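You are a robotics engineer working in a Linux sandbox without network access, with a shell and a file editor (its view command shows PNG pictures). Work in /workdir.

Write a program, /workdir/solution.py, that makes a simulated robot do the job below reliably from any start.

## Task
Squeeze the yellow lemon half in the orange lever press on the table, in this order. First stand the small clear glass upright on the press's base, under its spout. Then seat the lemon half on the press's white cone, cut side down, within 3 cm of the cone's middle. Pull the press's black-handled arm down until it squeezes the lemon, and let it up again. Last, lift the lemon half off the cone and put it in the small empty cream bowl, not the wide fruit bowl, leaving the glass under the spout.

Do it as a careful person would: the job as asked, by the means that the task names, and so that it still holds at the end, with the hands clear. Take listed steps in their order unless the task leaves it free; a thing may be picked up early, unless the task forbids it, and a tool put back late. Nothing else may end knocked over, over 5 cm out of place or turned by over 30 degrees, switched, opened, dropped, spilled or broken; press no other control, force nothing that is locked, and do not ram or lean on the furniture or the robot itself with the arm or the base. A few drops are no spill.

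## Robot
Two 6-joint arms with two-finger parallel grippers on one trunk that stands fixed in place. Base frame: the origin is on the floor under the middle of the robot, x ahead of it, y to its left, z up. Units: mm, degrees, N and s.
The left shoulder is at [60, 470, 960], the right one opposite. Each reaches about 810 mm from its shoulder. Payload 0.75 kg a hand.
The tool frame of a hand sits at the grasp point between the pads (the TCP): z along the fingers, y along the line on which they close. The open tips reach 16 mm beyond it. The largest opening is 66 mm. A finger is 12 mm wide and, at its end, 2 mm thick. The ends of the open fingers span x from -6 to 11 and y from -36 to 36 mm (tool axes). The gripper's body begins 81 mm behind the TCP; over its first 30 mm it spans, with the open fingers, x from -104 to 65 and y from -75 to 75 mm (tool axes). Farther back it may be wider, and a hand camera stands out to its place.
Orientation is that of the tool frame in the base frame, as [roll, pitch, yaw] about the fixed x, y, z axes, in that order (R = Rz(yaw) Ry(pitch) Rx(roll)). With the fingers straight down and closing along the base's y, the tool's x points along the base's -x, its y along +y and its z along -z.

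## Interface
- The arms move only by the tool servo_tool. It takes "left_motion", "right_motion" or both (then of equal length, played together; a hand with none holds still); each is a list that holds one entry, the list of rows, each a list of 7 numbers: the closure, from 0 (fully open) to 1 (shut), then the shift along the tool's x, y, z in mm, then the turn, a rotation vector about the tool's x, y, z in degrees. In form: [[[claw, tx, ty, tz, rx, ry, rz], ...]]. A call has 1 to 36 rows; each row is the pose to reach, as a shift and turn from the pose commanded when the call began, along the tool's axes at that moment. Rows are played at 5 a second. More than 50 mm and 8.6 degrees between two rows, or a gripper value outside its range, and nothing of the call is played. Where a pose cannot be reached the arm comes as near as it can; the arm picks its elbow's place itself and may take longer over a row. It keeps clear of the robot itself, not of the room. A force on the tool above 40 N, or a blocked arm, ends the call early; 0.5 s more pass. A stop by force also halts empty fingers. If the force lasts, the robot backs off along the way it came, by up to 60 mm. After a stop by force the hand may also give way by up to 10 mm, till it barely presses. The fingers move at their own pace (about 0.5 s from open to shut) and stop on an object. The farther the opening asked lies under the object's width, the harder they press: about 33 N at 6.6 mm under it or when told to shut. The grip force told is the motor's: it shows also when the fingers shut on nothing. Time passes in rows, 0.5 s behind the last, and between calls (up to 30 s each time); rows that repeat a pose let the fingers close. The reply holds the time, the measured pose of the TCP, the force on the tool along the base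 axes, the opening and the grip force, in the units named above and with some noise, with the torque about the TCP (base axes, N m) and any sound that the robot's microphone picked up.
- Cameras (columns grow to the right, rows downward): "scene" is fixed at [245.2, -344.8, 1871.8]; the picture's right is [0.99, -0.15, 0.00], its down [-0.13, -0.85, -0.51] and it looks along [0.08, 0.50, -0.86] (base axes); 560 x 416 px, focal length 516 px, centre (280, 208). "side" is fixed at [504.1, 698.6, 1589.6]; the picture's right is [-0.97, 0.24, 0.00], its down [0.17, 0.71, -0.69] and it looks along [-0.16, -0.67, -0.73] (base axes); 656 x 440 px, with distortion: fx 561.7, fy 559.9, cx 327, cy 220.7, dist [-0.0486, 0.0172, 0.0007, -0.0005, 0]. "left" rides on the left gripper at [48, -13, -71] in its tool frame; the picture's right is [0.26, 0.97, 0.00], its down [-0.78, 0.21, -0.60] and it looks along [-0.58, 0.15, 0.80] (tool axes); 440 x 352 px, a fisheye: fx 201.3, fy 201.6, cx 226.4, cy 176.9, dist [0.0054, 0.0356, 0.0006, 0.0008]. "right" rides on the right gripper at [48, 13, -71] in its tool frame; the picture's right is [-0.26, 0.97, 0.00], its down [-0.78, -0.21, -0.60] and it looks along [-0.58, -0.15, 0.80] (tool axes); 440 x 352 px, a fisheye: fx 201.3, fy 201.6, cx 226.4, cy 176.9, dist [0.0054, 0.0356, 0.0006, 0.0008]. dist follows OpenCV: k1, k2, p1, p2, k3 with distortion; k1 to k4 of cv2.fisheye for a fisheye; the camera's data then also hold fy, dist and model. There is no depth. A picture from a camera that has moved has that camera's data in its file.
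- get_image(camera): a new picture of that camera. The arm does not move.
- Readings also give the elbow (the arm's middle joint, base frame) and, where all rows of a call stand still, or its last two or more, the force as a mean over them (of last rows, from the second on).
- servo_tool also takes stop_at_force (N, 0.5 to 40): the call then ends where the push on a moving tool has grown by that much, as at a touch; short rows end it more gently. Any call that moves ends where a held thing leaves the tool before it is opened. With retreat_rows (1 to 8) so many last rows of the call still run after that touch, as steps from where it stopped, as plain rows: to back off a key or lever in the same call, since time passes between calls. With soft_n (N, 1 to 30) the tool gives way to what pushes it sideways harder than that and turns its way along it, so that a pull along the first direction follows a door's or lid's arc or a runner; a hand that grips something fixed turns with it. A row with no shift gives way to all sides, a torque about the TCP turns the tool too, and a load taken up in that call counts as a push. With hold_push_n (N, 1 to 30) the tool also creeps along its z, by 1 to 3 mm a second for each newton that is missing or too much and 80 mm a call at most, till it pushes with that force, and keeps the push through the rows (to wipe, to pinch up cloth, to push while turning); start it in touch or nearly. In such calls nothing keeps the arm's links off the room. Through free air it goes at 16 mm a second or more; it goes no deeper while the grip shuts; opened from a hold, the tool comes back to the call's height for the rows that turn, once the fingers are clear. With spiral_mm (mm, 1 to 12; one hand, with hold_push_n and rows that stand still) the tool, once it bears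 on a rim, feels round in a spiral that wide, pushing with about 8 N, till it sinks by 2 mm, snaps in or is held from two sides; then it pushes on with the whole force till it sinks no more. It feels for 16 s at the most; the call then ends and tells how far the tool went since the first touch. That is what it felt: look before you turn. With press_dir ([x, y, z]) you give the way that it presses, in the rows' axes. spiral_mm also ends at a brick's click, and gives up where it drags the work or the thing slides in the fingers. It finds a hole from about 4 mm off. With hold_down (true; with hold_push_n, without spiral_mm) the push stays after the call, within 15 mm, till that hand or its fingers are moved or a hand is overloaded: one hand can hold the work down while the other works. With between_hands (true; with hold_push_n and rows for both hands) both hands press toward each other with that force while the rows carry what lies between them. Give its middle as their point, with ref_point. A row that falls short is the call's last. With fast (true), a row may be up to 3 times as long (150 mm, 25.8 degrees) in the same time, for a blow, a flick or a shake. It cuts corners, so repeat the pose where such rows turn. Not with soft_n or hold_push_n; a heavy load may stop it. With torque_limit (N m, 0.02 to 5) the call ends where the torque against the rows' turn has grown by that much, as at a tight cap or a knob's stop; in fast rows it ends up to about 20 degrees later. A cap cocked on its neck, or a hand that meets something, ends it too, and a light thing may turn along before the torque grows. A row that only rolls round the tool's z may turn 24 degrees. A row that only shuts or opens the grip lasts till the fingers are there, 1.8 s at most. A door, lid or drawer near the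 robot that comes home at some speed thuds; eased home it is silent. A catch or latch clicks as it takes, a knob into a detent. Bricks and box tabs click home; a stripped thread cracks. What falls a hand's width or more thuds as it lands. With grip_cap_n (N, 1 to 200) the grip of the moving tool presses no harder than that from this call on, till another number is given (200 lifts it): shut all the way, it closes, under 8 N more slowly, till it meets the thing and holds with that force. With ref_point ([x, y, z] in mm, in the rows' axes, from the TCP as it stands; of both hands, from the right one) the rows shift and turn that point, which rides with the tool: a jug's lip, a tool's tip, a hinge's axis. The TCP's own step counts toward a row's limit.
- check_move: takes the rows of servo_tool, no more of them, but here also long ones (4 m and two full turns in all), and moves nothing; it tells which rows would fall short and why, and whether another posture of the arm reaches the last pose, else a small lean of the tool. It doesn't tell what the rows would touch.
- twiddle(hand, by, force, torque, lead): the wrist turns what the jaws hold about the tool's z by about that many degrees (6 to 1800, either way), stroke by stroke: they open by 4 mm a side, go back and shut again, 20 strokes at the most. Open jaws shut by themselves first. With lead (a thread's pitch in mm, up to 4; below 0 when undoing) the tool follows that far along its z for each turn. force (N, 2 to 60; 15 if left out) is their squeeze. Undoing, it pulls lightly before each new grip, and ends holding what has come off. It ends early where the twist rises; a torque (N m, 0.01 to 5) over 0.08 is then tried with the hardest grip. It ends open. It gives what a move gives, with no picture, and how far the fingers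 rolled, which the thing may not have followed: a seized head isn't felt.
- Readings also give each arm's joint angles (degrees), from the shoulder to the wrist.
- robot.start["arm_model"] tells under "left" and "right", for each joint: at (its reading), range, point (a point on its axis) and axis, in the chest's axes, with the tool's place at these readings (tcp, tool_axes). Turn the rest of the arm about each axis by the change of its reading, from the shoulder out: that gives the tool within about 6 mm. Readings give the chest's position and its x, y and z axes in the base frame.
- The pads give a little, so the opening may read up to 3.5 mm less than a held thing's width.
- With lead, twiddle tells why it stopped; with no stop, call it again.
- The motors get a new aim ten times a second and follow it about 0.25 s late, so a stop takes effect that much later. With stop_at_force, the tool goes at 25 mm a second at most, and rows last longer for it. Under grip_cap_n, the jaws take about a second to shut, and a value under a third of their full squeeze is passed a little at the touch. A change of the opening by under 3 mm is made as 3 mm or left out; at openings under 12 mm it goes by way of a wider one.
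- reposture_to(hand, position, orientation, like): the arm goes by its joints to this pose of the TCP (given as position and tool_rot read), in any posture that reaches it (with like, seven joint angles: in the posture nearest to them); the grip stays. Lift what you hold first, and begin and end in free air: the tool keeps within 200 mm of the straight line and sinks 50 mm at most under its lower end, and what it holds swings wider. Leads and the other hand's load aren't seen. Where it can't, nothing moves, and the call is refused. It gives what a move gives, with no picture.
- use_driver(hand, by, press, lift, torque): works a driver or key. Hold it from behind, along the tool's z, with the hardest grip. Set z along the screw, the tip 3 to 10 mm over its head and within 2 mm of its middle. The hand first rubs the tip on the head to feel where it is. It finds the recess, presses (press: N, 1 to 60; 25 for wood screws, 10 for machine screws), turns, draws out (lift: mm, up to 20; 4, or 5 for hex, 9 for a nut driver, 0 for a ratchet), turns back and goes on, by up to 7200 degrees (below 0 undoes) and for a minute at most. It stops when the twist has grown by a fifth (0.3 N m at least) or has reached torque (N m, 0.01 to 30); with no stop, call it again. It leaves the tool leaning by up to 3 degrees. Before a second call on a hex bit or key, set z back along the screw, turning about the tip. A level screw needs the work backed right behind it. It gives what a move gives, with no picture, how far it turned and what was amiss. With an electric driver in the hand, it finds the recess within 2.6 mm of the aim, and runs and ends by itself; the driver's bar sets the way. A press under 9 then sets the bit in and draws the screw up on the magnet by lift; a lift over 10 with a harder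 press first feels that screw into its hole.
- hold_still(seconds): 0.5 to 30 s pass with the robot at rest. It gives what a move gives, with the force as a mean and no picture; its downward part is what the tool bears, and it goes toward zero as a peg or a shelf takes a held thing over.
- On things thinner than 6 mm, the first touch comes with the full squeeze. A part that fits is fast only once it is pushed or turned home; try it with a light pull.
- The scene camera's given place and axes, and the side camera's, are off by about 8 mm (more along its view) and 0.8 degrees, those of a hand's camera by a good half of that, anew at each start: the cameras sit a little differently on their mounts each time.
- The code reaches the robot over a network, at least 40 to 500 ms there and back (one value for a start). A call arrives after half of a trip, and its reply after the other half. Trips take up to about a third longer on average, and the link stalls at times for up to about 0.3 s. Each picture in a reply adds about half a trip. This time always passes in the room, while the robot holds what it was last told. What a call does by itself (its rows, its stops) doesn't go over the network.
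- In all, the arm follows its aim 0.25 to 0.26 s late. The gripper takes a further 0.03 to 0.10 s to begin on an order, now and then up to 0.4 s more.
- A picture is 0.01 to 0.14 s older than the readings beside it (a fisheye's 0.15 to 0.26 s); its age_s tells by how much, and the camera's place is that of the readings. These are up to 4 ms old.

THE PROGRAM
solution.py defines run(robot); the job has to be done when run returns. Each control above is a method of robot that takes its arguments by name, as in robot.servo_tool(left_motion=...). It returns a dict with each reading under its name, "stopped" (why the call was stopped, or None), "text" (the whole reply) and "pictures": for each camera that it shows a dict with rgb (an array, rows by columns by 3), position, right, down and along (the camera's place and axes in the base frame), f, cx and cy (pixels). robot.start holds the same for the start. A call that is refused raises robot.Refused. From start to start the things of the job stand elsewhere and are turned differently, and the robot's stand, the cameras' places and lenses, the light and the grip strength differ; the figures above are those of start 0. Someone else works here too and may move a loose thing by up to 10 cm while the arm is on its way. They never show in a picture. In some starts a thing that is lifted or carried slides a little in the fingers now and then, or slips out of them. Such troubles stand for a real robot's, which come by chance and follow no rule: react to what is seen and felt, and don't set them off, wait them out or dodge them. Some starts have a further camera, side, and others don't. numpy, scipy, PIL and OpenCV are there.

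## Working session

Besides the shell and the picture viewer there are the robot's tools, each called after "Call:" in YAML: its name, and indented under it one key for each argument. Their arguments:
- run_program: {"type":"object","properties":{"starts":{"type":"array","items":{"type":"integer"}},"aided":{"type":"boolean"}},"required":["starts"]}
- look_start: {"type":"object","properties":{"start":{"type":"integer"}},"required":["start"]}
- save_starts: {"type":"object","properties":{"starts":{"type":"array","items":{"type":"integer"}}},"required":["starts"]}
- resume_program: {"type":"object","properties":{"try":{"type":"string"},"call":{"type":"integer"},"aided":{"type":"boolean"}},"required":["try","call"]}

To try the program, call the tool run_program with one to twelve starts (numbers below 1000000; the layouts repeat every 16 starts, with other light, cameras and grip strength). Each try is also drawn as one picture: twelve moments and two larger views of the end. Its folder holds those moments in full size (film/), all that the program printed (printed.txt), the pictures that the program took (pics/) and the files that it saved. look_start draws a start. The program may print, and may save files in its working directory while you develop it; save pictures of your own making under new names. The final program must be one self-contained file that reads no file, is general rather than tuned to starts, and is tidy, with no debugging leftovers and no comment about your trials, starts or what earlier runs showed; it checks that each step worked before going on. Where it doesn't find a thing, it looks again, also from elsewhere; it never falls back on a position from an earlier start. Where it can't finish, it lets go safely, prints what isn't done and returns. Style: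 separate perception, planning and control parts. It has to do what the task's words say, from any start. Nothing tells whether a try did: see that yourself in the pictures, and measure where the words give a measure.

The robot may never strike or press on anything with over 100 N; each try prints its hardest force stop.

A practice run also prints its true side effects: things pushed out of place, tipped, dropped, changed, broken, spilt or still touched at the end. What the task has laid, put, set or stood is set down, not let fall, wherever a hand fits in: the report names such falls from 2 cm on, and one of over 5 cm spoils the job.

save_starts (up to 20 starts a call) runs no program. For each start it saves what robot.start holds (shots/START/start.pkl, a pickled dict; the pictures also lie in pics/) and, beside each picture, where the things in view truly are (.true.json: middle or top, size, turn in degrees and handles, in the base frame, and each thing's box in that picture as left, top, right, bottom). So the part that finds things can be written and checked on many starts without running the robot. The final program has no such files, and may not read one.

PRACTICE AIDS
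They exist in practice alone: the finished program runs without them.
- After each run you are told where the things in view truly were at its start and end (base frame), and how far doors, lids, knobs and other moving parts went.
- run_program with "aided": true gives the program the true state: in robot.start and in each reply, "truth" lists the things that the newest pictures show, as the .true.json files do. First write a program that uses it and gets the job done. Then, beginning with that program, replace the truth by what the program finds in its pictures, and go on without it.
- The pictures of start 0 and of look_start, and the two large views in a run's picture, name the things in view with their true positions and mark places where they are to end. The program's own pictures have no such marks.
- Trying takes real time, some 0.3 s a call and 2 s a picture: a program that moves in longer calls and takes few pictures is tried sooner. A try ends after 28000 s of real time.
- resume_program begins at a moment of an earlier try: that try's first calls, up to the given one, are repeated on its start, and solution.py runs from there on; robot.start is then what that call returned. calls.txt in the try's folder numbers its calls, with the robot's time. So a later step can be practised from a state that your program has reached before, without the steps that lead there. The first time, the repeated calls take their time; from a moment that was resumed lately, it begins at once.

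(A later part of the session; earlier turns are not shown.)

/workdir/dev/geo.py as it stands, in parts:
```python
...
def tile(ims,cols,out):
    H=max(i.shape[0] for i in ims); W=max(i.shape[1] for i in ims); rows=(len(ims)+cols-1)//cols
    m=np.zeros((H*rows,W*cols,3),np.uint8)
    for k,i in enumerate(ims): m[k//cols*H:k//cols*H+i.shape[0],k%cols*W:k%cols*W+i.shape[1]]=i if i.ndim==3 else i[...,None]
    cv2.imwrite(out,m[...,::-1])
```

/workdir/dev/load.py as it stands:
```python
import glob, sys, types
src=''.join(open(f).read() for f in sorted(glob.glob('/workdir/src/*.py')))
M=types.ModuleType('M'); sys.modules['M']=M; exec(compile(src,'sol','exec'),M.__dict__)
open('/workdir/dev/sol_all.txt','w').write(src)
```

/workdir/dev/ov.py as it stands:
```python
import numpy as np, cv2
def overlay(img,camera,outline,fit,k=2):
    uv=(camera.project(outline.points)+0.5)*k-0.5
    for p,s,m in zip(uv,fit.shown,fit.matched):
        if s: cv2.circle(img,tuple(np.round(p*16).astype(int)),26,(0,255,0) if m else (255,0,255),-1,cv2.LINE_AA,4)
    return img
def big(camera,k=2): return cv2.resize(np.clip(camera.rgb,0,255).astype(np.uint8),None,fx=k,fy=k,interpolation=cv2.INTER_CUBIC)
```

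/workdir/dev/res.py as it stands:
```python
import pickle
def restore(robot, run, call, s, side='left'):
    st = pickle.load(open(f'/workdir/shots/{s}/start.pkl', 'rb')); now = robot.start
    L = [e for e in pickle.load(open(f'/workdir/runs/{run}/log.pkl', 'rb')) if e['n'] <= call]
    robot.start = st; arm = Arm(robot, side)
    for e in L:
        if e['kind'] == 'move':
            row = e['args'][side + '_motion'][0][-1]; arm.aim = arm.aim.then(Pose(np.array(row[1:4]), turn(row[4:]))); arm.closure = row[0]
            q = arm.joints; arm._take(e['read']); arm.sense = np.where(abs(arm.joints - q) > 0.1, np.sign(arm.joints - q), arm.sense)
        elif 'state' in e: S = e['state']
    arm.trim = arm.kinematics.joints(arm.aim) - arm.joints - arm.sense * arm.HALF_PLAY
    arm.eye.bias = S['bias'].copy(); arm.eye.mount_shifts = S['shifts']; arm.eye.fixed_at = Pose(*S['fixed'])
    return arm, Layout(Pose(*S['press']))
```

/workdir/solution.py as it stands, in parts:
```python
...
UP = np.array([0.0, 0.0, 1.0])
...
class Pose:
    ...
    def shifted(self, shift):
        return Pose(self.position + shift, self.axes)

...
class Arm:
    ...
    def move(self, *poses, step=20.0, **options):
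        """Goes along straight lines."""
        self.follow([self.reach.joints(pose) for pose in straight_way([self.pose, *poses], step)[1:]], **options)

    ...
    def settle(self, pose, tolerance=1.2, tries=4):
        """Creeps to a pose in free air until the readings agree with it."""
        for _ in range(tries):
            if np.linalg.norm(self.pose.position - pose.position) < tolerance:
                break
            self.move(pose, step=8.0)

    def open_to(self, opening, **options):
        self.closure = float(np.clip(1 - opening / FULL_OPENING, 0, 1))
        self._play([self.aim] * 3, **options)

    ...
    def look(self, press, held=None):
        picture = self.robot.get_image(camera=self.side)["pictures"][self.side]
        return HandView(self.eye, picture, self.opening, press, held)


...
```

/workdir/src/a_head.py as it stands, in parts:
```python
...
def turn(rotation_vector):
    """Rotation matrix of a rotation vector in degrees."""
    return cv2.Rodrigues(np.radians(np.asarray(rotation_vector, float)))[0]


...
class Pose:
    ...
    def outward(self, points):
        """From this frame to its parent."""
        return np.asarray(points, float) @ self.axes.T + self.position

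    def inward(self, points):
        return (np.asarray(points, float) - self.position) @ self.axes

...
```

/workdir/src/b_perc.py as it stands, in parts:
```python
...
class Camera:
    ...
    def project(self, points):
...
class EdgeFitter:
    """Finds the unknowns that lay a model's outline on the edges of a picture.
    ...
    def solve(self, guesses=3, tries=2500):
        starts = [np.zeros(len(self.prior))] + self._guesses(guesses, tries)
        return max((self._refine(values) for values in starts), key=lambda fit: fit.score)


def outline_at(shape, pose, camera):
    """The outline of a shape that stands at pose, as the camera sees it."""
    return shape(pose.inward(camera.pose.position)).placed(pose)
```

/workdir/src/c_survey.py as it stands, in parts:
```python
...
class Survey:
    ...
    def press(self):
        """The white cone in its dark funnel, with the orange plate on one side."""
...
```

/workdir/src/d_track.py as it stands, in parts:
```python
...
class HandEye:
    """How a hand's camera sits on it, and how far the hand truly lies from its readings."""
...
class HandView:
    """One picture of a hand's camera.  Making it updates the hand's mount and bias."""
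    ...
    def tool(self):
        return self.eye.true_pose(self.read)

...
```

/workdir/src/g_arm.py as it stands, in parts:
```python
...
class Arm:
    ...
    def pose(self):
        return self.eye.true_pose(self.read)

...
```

View /workdir/v/m.png

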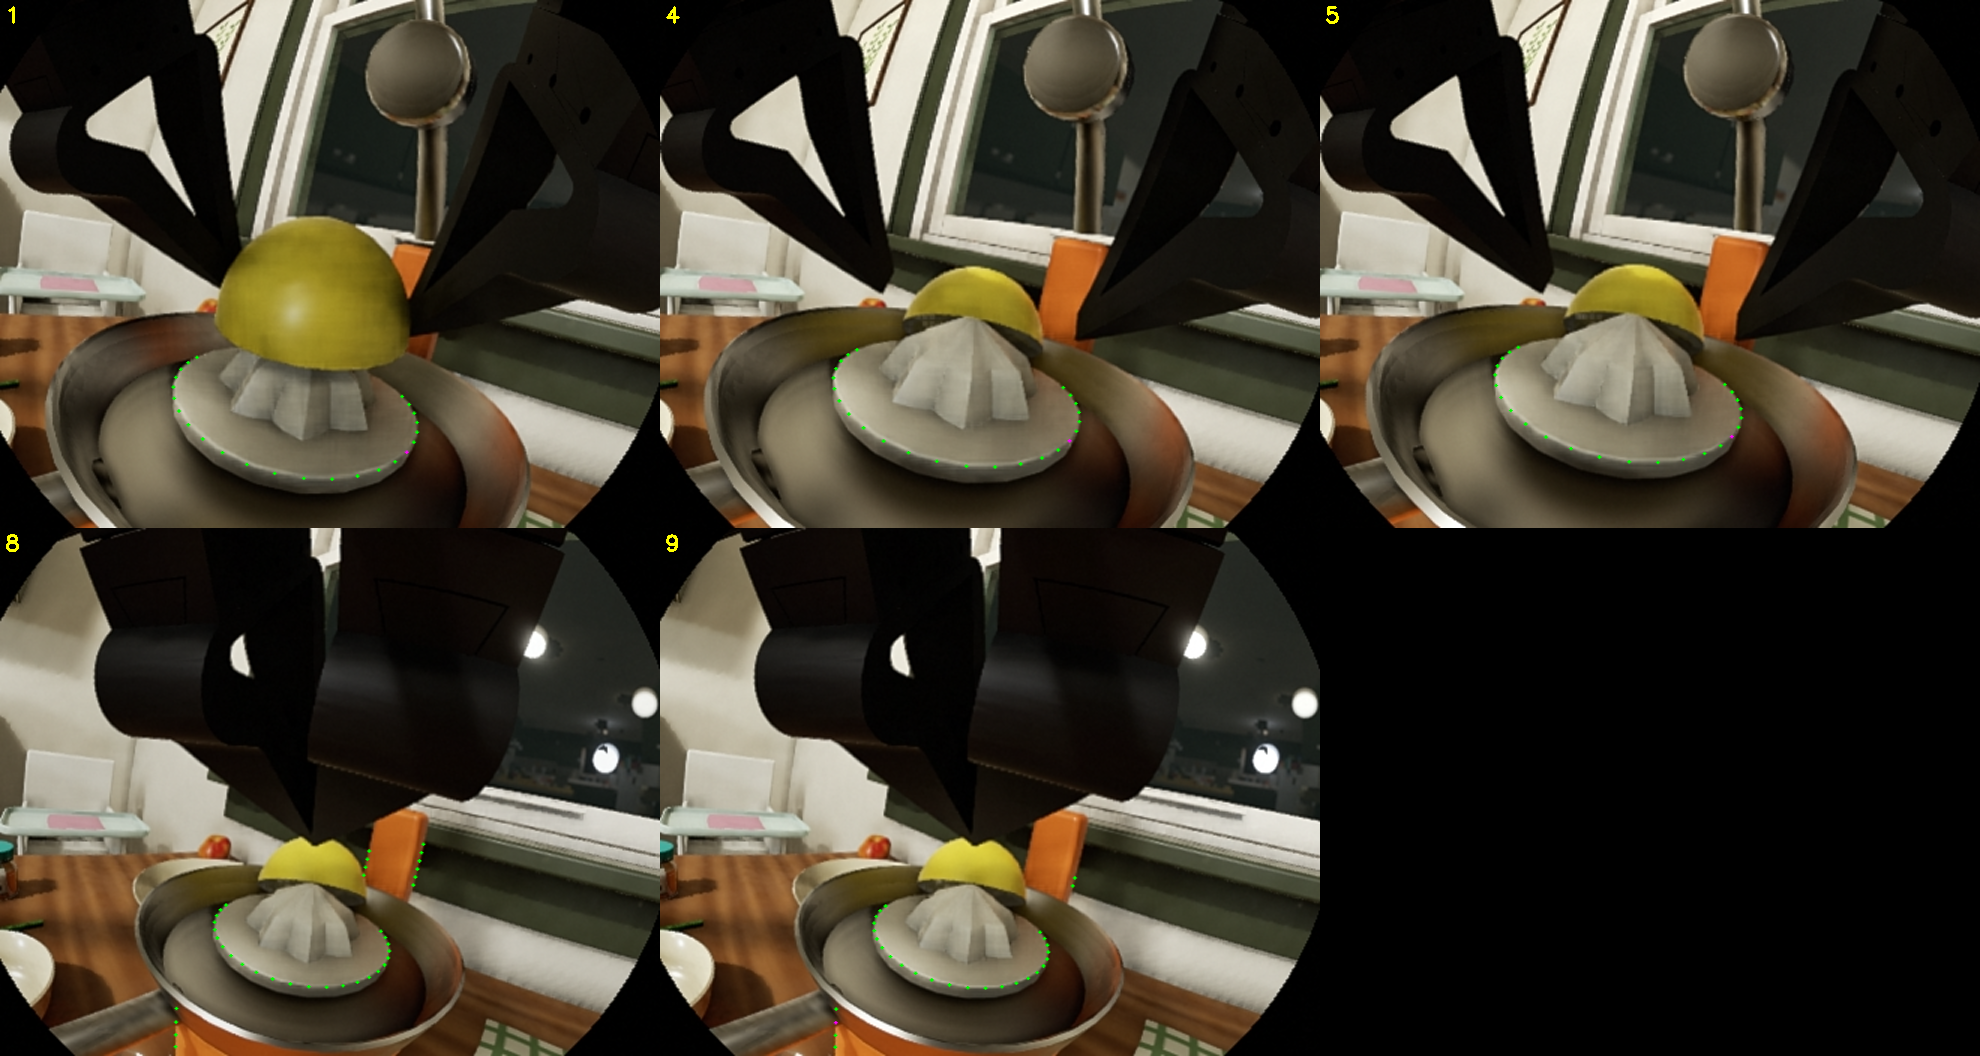

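```bash
cd /workdir/dev; cat > rl.py <<'E'
import pickle, numpy as np, io, cv2
from load import M
from ov import *
from geo import tile, press_truth
np.set_printoptions(precision=1,suppress=True,linewidth=200)
class U(pickle.Unpickler):
    def find_class(s,m,n):
        if hasattr(M,n) and not m.startswith('numpy'): return getattr(M,n)
        return super().find_class(m,n)
def log(run): return {e['n']:e for e in U(open(f'/workdir/runs/{run}/log.pkl','rb')).load()}
def view(e,**k):
    S=e['state']; eye=M.HandEye.__new__(M.HandEye); eye.given_mount=M.Pose(*S['given']); eye.mount_shifts=list(S['shifts']); eye.bias=S['bias'].copy(); eye.fixed_at=S['fixed'] and M.Pose(*S['fixed'])
    return M.HandView(eye,e['pic'],S['opening'],M.Pose(*S['press']),*S['a'],**S['k'])
E
cat > t15.py <<'E'
from rl import *
L=log('005_start1'); ims=[]
for n in (46,48,51,55,58):
    e=L[n]; v=view(e); cam=v.camera; T=e['truth']; p=v.press.outward(np.array(T['lemon half']['centre'])-[540,150,745]-[0,0,18])
    fw=np.cross(v.tool.axes[:,1],M.UP); lf=v.tool.axes[:,1]
    P=lambda x:M.Pose(p+x[0]*fw+x[1]*lf+x[2]*M.UP,M.turn(x[3]*lf+x[4]*fw))
    sc=lambda x:(cam,M.outline_at(M.lemon_outline,P(x),cam))
    f=M.EdgeFitter(sc,[5,5,5,8,5]).solve(); print(n,T['lemon half']['centre'],T['lemon half']['tilt'],f.matched.sum(),f.shown.sum(),f.values,f.spread,'in tool',v.tool.inward(P(f.values).position),'cam',v.press.inward(cam.pose.position))
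    im=overlay(big(cam,5),*sc(f.values),f,5)
    for z in (188,192): cv2.circle(im,tuple(((cam.project(v.press.outward([0,0,z]))+.5)*5).astype(int)),3,(255,0,0),-1)
    ims.append(im[::-1,::-1][700:1500,600:1500])
tile(ims,3,'../v/m.png')
E
python3 t15.py
```

```text
46 [478.0, 112.0, 998.0] 7 30 32 [ 1.6 -1.3  3.4 -3.9 -4. ] [0.6 0.2 0.2 0.9 0.7] in tool [ 9.8  0.3 17.3] cam [-134.4  -96.5  262.5]
48 [533.0, 146.0, 966.0] 6 30 32 [ 2.  -0.9  3.6 -3.2 -2.9] [0.6 0.2 0.2 0.9 0.7] in tool [ 9.9  0.4 17.4] cam [-78.6 -62.5 231.5]
51 [540.0, 151.0, 951.0] 5 30 32 [ 1.6 -0.2  3.6 -2.9 -2.5] [0.6 0.2 0.2 0.9 0.7] in tool [ 9.8  0.4 17.4] cam [-72.2 -57.1 217.2]
55 [542.0, 151.0, 950.0] 3 29 32 [ 0.9 -0.6  4.1  1.1 -2.6] [0.7 0.3 0.2 0.8 0.6] in tool [10.   0.5 17.1] cam [-71.  -57.5 215.1]
58 [573.0, 178.0, 929.0] 34 15 33 [-2.4  0.3  5.  -1.   0.3] [4.4 0.8 0.8 7.9 4.9] in tool [-22.1   7.5 137.4] cam [-137.5  -96.   245. ]
```

View /workdir/v/m.png

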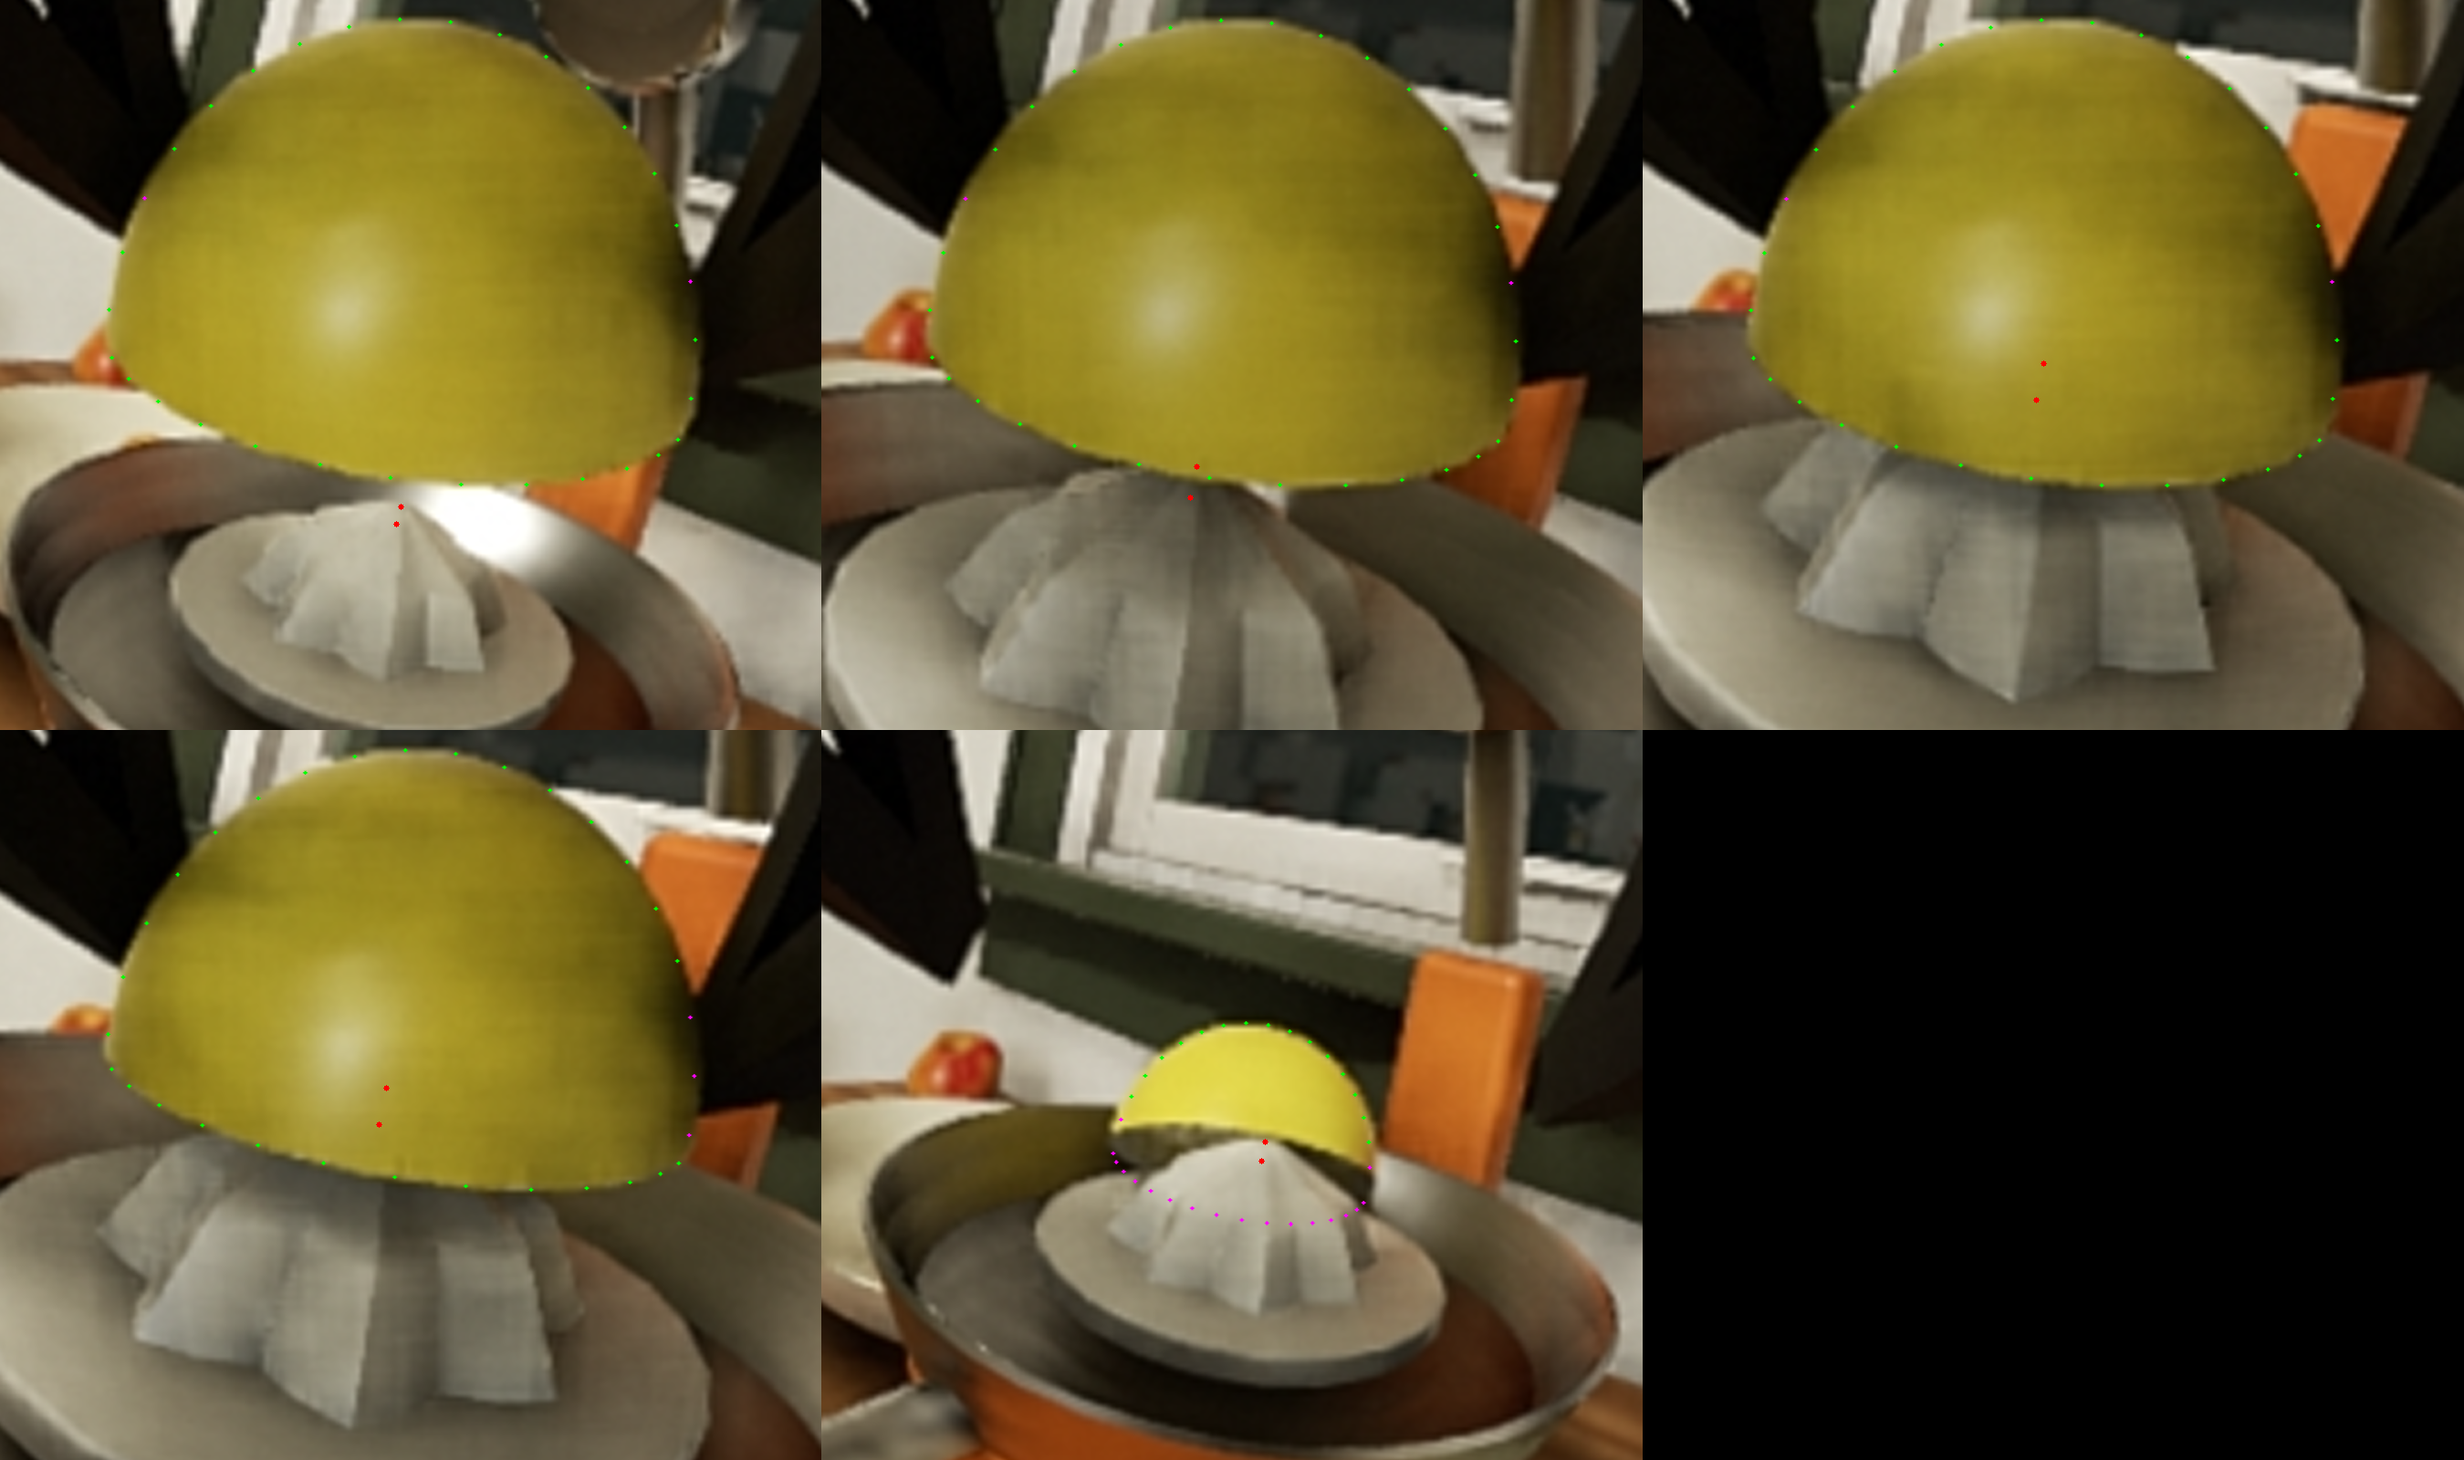

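```bash
cd /workdir; cat > dev/x3.py <<'E'
def run(robot):
    arm, lay = restore(robot, '005_start1', 50, 1)
    def tr(tag):
        v = arm.look(lay.press, (np.array([0., 0, 8]), 34)); t = robot.truth['lemon half']; cam = v.camera
        p = arm.pose.outward([9.8, .3, 17.3])
        P = lambda x: Pose(p + x[:3], turn(x[3] * left + x[4] * fwd))
        f = EdgeFitter(lambda x: (cam, outline_at(lemon_outline, P(x), cam)), [5, 5, 5, 8, 5]).solve(); d = P(f.values).position - lay.cone
        print('   TRUTH', tag, {k: t[k] for k in ('centre', 'tilt')}, robot.truth['reamer cone']['now'], 'seen fwd/left/up', np.array([d @ fwd, d @ left, d[2]]), 'lean', f.values[3:], f.matched.sum()); return d
    base = arm.pose; fwd = np.cross(base.axes[:, 1], UP); left = base.axes[:, 1]; d = tr('start')
    for off in (8 * left, 16 * left, -8 * left, -6 * fwd, -2 * fwd):
        arm.move(arm.pose.shifted(8 * UP), step=8)
        goal = base.shifted(off - d + 6 * UP); arm.settle(goal, tries=3)
        arm.move(goal.shifted(-10 * UP), step=3, touching=True); tr('down')
    for dz in (-20, -30):
        arm.move(goal.shifted(dz * UP), step=6, touching=True); tr('push')
    arm.move(goal.shifted(-4 * UP), step=6, touching=True); tr('eased')
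    arm.open_to(61); tr('open')
E
cat src/*.py dev/res.py dev/x3.py dev/dbg.py > solution.py; python3 -c "import solution"
```

```text
(no output)
```

Call:
resume_program:
  try: "005_start1"
  call: 50
  aided: true

```text
start 1: the program ran to its end; ended at 165 s after 36 calls; force stops 0; side effects: none; picture: runs/007_start1/film.png
truly, at the start (base frame, mm): juice glass middle [481.0, 16.0, 790.0], turned -41.0 degrees; juice spout stand top [423.0, 150.0, 760.0], turned -90.0 degrees; lemon half middle [307.0, -32.0, 763.0], turned -4.0 degrees; citrus press middle [501.0, 150.0, 858.0], turned -90.0 degrees; citrus press arm middle [578.0, 150.0, 1098.0], turned to -0.0 degrees (shut 0.0, open 78.0); dessert bowl middle [385.0, 321.0, 771.0], turned -103.0 degrees; carrot baby food jar lid middle [380.0, 560.0, 808.0], turned -90.0 degrees; carrot baby food jar middle [380.0, 560.0, 778.0], turned -90.0 degrees; toddler spoon middle [380.0, 450.0, 748.0], turned 102.0 degrees
truly, at the end (base frame, mm): juice glass middle [441.0, 151.0, 806.0], turned -28.0 degrees; juice spout stand top [423.0, 150.0, 760.0], turned -90.0 degrees; lemon half middle [500.0, 133.0, 929.0], turned 99.0 degrees; citrus press middle [501.0, 150.0, 858.0], turned -90.0 degrees; citrus press arm middle [578.0, 150.0, 1098.0], turned to -0.0 degrees (shut 0.0, open 78.0); dessert bowl middle [385.0, 321.0, 771.0], turned -103.0 degrees; reamer cone middle [540.0, 150.0, 914.0], slid to -0.0 (shut 0.0, open 4.0); citrus press cord middle [661.0, 159.0, 760.0]; citrus press plug middle [740.0, 180.0, 759.0], turned -91.0 degrees; apple middle [676.0, 400.0, 784.0], turned 90.0 degrees; fruit bowl middle [680.0, 400.0, 773.0], turned 90.0 degrees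; letter block middle [380.0, -110.0, 765.0], turned 124.0 degrees; place mat middle [660.0, -119.0, 746.0], its own corners [[793.0, -277.0, 746.0], [778.0, 41.0, 746.0], [535.0, 36.0, 746.0], [550.0, -282.0, 746.0]], 100% lying open; crayon middle [601.0, -169.0, 752.0], turned 87.0 degrees; letter block middle [405.0, -175.0, 765.0], turned 107.0 degrees; toddler spoon middle [380.0, 450.0, 748.0], turned 102.0 degrees
truly, parts that move: citrus press arm turns from 0 (shut) to 78 (open) degrees: -0 at the start, -0 to -0 on the way, -0 at the end; reamer cone slides from 0 (shut) to 4 (open) mm: -0 at the start, -0 to 3.9 on the way, -0 at the end
=3 p=[531.9, 144.2, 958.2] F=[16.3, -19.7, -1.6] w=56.0 gf=14.9  
  #19 t=139.4 l rows=2 p=[532.7, 145.5, 965.0] F=[6.6, -8.6, -6.7] w=56.0 gf=14.9  
  #20 t=140.8 l rows=2 p=[531.6, 145.1, 966.6] F=[-6.8, 11.3, -4.0] w=56.0 gf=15.0  
  #21 t=142.9 l rows=6 p=[531.6, 144.5, 961.0] F=[2.4, -2.8, 6.0] w=56.0 gf=15.7  
  #22 view press=True 24/26 bias=[-14.9  11.2  -0.3  -3.3   1.2   0.6] mount=[-0.1 -0.  -1.5] tool=[516.6 155.3 959.7]
   TRUTH down {'centre': [532.0, 147.0, 956.0], 'tilt': 6} -0.0 seen fwd/left/up [-6.5  0.1  4.1] lean [-2.6 -3.2] 30
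  #23 t=145.6 l rows=3 p=[531.1, 143.7, 964.6] F=[0.1, 1.1, -8.4] w=56.0 gf=15.2  
  #24 t=146.9 l rows=2 p=[535.3, 147.1, 966.7] F=[-8.1, 8.3, -2.5] w=56.0 gf=14.9  
  #25 t=148.4 l rows=2 p=[536.5, 147.3, 967.7] F=[-8.3, 9.9, -0.3] w=56.0 gf=14.9  
  #26 t=149.7 l rows=2 p=[534.9, 146.4, 966.9] F=[-6.5, 10.1, 0.3] w=56.0 gf=14.9  
  #27 t=152.0 l rows=6 p=[534.9, 146.7, 955.6] F=[1.4, -3.7, 6.1] w=56.0 gf=15.0  
  #28 view press=True 23/24 bias=[-14.9  11.2  -0.6  -3.3   1.2   0.6] mount=[-0.1 -0.  -1.5] tool=[520.  157.5 954.5]
   TRUTH down {'centre': [536.0, 149.0, 951.0], 'tilt': 5} -0.0 seen fwd/left/up [-2.3  0.7 -1. ] lean [-3.  -2.1] 28
  #29 t=154.9 l rows=4 p=[536.2, 147.0, 954.1] F=[2.3, -7.3, 11.4] w=56.0 gf=15.0  
  #30 view press=True 24/24 bias=[-15.3  11.1   0.9  -3.3   1.2   0.6] mount=[-0.1 -0.  -1.5] tool=[521.  157.5 954.3]
   TRUTH push {'centre': [537.0, 149.0, 949.0], 'tilt': 5} 1.6 seen fwd/left/up [-1.2 -0.  -1.1] lean [-2.6 -2.7] 28
  #31 t=158.6 l rows=5 p=[538.0, 146.9, 951.7] F=[-8.7, 8.2, 13.4] w=55.6 gf=16.3  
  #32 view press=True 24/25 bias=[-15.3  10.7   3.2  -3.2   1.1   0.6] mount=[-0.1 -0.  -1.5] tool=[522.5 157.4 953.9]
   TRUTH push {'centre': [539.0, 149.0, 947.0], 'tilt': 3} 3.8 seen fwd/left/up [ 0.2 -0.8 -1.1] lean [ 0.4 -3. ] 29
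  #33 t=161.1 l rows=2 p=[536.5, 148.0, 955.4] F=[-4.7, 5.6, -4.4] w=55.6 gf=16.2  
  #34 view press=True 23/24 bias=[-14.9  11.   -0.2  -3.2   1.2   0.6] mount=[-0.1 -0.  -1.5] tool=[521.6 158.7 954.5]
   TRUTH eased {'centre': [538.0, 151.0, 951.0], 'tilt': 3} -0.0 seen fwd/left/up [-0.8  0.9 -0.6] lean [ 2.4 -1.9] 31
  #35 t=164.3 l rows=3 p=[536.2, 148.0, 955.3] F=[-3.6, 4.0, -1.6] w=60.8 gf=0.1  
  #36 view press=False 7/24 bias=[-14.9  11.   -0.2  -3.2   1.2   0.6] mount=[-0.1 -0.  -1.5] tool=[521.1 158.4 954.5]
   TRUTH open {'centre': [500.0, 133.0, 929.0], 'tilt': 34} -0.0 seen fwd/left/up [-0.6  3.1 -2.1] lean [ 0.1 -0.1] 2
cpu 5.8
```

```bash
cd /workdir; grep -B2 TRUTH runs/007_start1/printed.txt | grep -v view | cut -c1-170
```

```text
   TRUTH start {'centre': [539.0, 151.0, 951.0], 'tilt': 5} -0.0 seen fwd/left/up [ 2.   0.5 -0.4] lean [-2.7 -2.6] 31
--
  #5 t=118.4 l rows=5 p=[532.9, 154.5, 956.6] F=[4.0, -4.3, 1.8] w=56.2 gf=15.4  
   TRUTH down {'centre': [533.0, 157.0, 952.0], 'tilt': 6} -0.0 seen fwd/left/up [-0.6  8.1 -0.1] lean [-2.9 -3.3] 29
--
  #9 t=124.6 l rows=5 p=[528.4, 161.9, 961.1] F=[3.0, -3.8, 2.3] w=56.2 gf=14.9  
   TRUTH down {'centre': [529.0, 164.0, 956.0], 'tilt': 6} -0.0 seen fwd/left/up [-0.6 17.   4.3] lean [-3.3 -3.2] 28
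--
  #15 t=133.8 l rows=4 p=[541.0, 140.9, 956.1] F=[4.4, -6.2, 7.3] w=56.0 gf=15.3  
   TRUTH down {'centre': [542.0, 143.0, 951.0], 'tilt': 6} -0.0 seen fwd/left/up [-0.2 -7.9 -0.4] lean [-3.2 -2.5] 30
--
  #21 t=142.9 l rows=6 p=[531.6, 144.5, 961.0] F=[2.4, -2.8, 6.0] w=56.0 gf=15.7  
   TRUTH down {'centre': [532.0, 147.0, 956.0], 'tilt': 6} -0.0 seen fwd/left/up [-6.5  0.1  4.1] lean [-2.6 -3.2] 30
--
  #27 t=152.0 l rows=6 p=[534.9, 146.7, 955.6] F=[1.4, -3.7, 6.1] w=56.0 gf=15.0  
   TRUTH down {'centre': [536.0, 149.0, 951.0], 'tilt': 5} -0.0 seen fwd/left/up [-2.3  0.7 -1. ] lean [-3.  -2.1] 28
  #29 t=154.9 l rows=4 p=[536.2, 147.0, 954.1] F=[2.3, -7.3, 11.4] w=56.0 gf=15.0  
   TRUTH push {'centre': [537.0, 149.0, 949.0], 'tilt': 5} 1.6 seen fwd/left/up [-1.2 -0.  -1.1] lean [-2.6 -2.7] 28
  #31 t=158.6 l rows=5 p=[538.0, 146.9, 951.7] F=[-8.7, 8.2, 13.4] w=55.6 gf=16.3  
   TRUTH push {'centre': [539.0, 149.0, 947.0], 'tilt': 3} 3.8 seen fwd/left/up [ 0.2 -0.8 -1.1] lean [ 0.4 -3. ] 29
  #33 t=161.1 l rows=2 p=[536.5, 148.0, 955.4] F=[-4.7, 5.6, -4.4] w=55.6 gf=16.2  
   TRUTH eased {'centre': [538.0, 151.0, 951.0], 'tilt': 3} -0.0 seen fwd/left/up [-0.8  0.9 -0.6] lean [ 2.4 -1.9] 31
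  #35 t=164.3 l rows=3 p=[536.2, 148.0, 955.3] F=[-3.6, 4.0, -1.6] w=60.8 gf=0.1  
   TRUTH open {'centre': [500.0, 133.0, 929.0], 'tilt': 34} -0.0 seen fwd/left/up [-0.6  3.1 -2.1] lean [ 0.1 -0.1] 2
```

```bash
cd /workdir; ls; ls dev src; wc -l src/*.py; cat src/a_head.py
```

```text
dev
pics
runs
shots
solution.py
src
start0
tools_sum.py
v
dev:
004_start1.fr
004_start13.fr
004_start24.fr
base.py
dbg.py
e1.py
e2.py
e3.py
fing0.py
fit0.pkl
fit0.py
geo.py
load.py
mont.py
ov.py
res.py
rl.py
sol_all.txt
t1.py
t10.py
t11.py
t12.py
t13.py
t14.py
t15.py
t2.py
t3.py
t4.py
t5.py
t6.py
t7.py
t8.py
t9.py
vw.py
x1.py
x2.py
x3.py

src:
a_head.py
b_perc.py
c_survey.py
d_track.py
e_plan.py
f_grasp.py
g_arm.py
   94 src/a_head.py
  315 src/b_perc.py
  135 src/c_survey.py
   95 src/d_track.py
  240 src/e_plan.py
  143 src/f_grasp.py
  105 src/g_arm.py
 1127 total
"""Squeeze a lemon half in a lever press.

The file has four parts: the shapes of the things, perception, planning and control.
Lengths are in mm and angles in degrees.  The "world" is the base frame, anchored to the press:
whenever a hand's camera sees the press, it tells how far that hand lies from its readings.
"""
import copy
import itertools
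from dataclasses import dataclass, field

import cv2
import numpy as np
from scipy.ndimage import gaussian_filter, gaussian_filter1d, map_coordinates
from scipy.spatial import cKDTree
from scipy.spatial.transform import Rotation

# ======================================================================================
# Shapes and geometry
# ======================================================================================

TABLE_Z = 745.0
UP = np.array([0.0, 0.0, 1.0])

# The press in its own frame: the origin is on the table under the cone, x points to the post.
PLATE_FRONT, PLATE_BACK, PLATE_SIDE, PLATE_TOP = -170.5, 71.0, 69.7, 15.0
FUNNEL_RADIUS, FUNNEL_TOP = 72.0, 172.0
DISC_RADIUS, DISC_TOP, CONE_TOP = 40.3, 169.0, 192.0
POST_FRONT, POST_BACK, POST_SIDE, POST_TOP = 74.3, 90.7, 15.1, 227.0
STAND = np.array([-117.0, 0.0, PLATE_TOP])
PIVOT = np.array([82.0, 0.0, 231.0])
LEVER_REST = 17.5                      # lean of the raised lever from the vertical
HANDLE_AT, LEVER_LENGTH = 208.0, 241.0
SPOUT_ROOT, SPOUT_TIP = np.array([-65.0, 0.0, 153.0]), np.array([-117.0, 0.0, 143.0])

GLASS_HEIGHT, GLASS_RIM, GLASS_FOOT = 90.0, 33.8, 28.5
GLASS_FLOOR, GLASS_FLOOR_RADIUS = 9.0, 26.2
LEMON_RADIUS, LEMON_HEIGHT = 30.4, 35.5
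BOWL_RADIUS, BOWL_HEIGHT, BOWL_FLOOR = 60.1, 51.5, 10.0

FULL_OPENING = 66.0
TIP_REACH = 16.0


def unit(vector):
    return vector / np.linalg.norm(vector, axis=-1, keepdims=True)


def turn(rotation_vector):
    """Rotation matrix of a rotation vector in degrees."""
    return cv2.Rodrigues(np.radians(np.asarray(rotation_vector, float)))[0]


def turn_vector(matrix):
    return np.degrees(cv2.Rodrigues(matrix)[0].ravel())


def heading(azimuth):
    return np.array([np.cos(np.radians(azimuth)), np.sin(np.radians(azimuth)), 0.0])


def azimuth_of(vector):
    return np.degrees(np.arctan2(vector[1], vector[0]))


@dataclass
class Pose:
    position: np.ndarray
    axes: np.ndarray = field(default_factory=lambda: np.eye(3))

    def outward(self, points):
        """From this frame to its parent."""
        return np.asarray(points, float) @ self.axes.T + self.position

    def inward(self, points):
        return (np.asarray(points, float) - self.position) @ self.axes

    def then(self, other):
        return Pose(self.outward(other.position), self.axes @ other.axes)

    def inverse(self):
        return Pose(-self.position @ self.axes, self.axes.T)

    def shifted(self, shift):
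        return Pose(self.position + shift, self.axes)

    def nudged(self, nudge):
        """Shifted by nudge[:3] and turned about its own origin by nudge[3:], in parent axes."""
        return Pose(self.position + nudge[:3], turn(nudge[3:6]) @ self.axes)

    def toward(self, other, share):
        swing = turn_vector(other.axes @ self.axes.T)
        return self.nudged(share * np.r_[other.position - self.position, swing])
```

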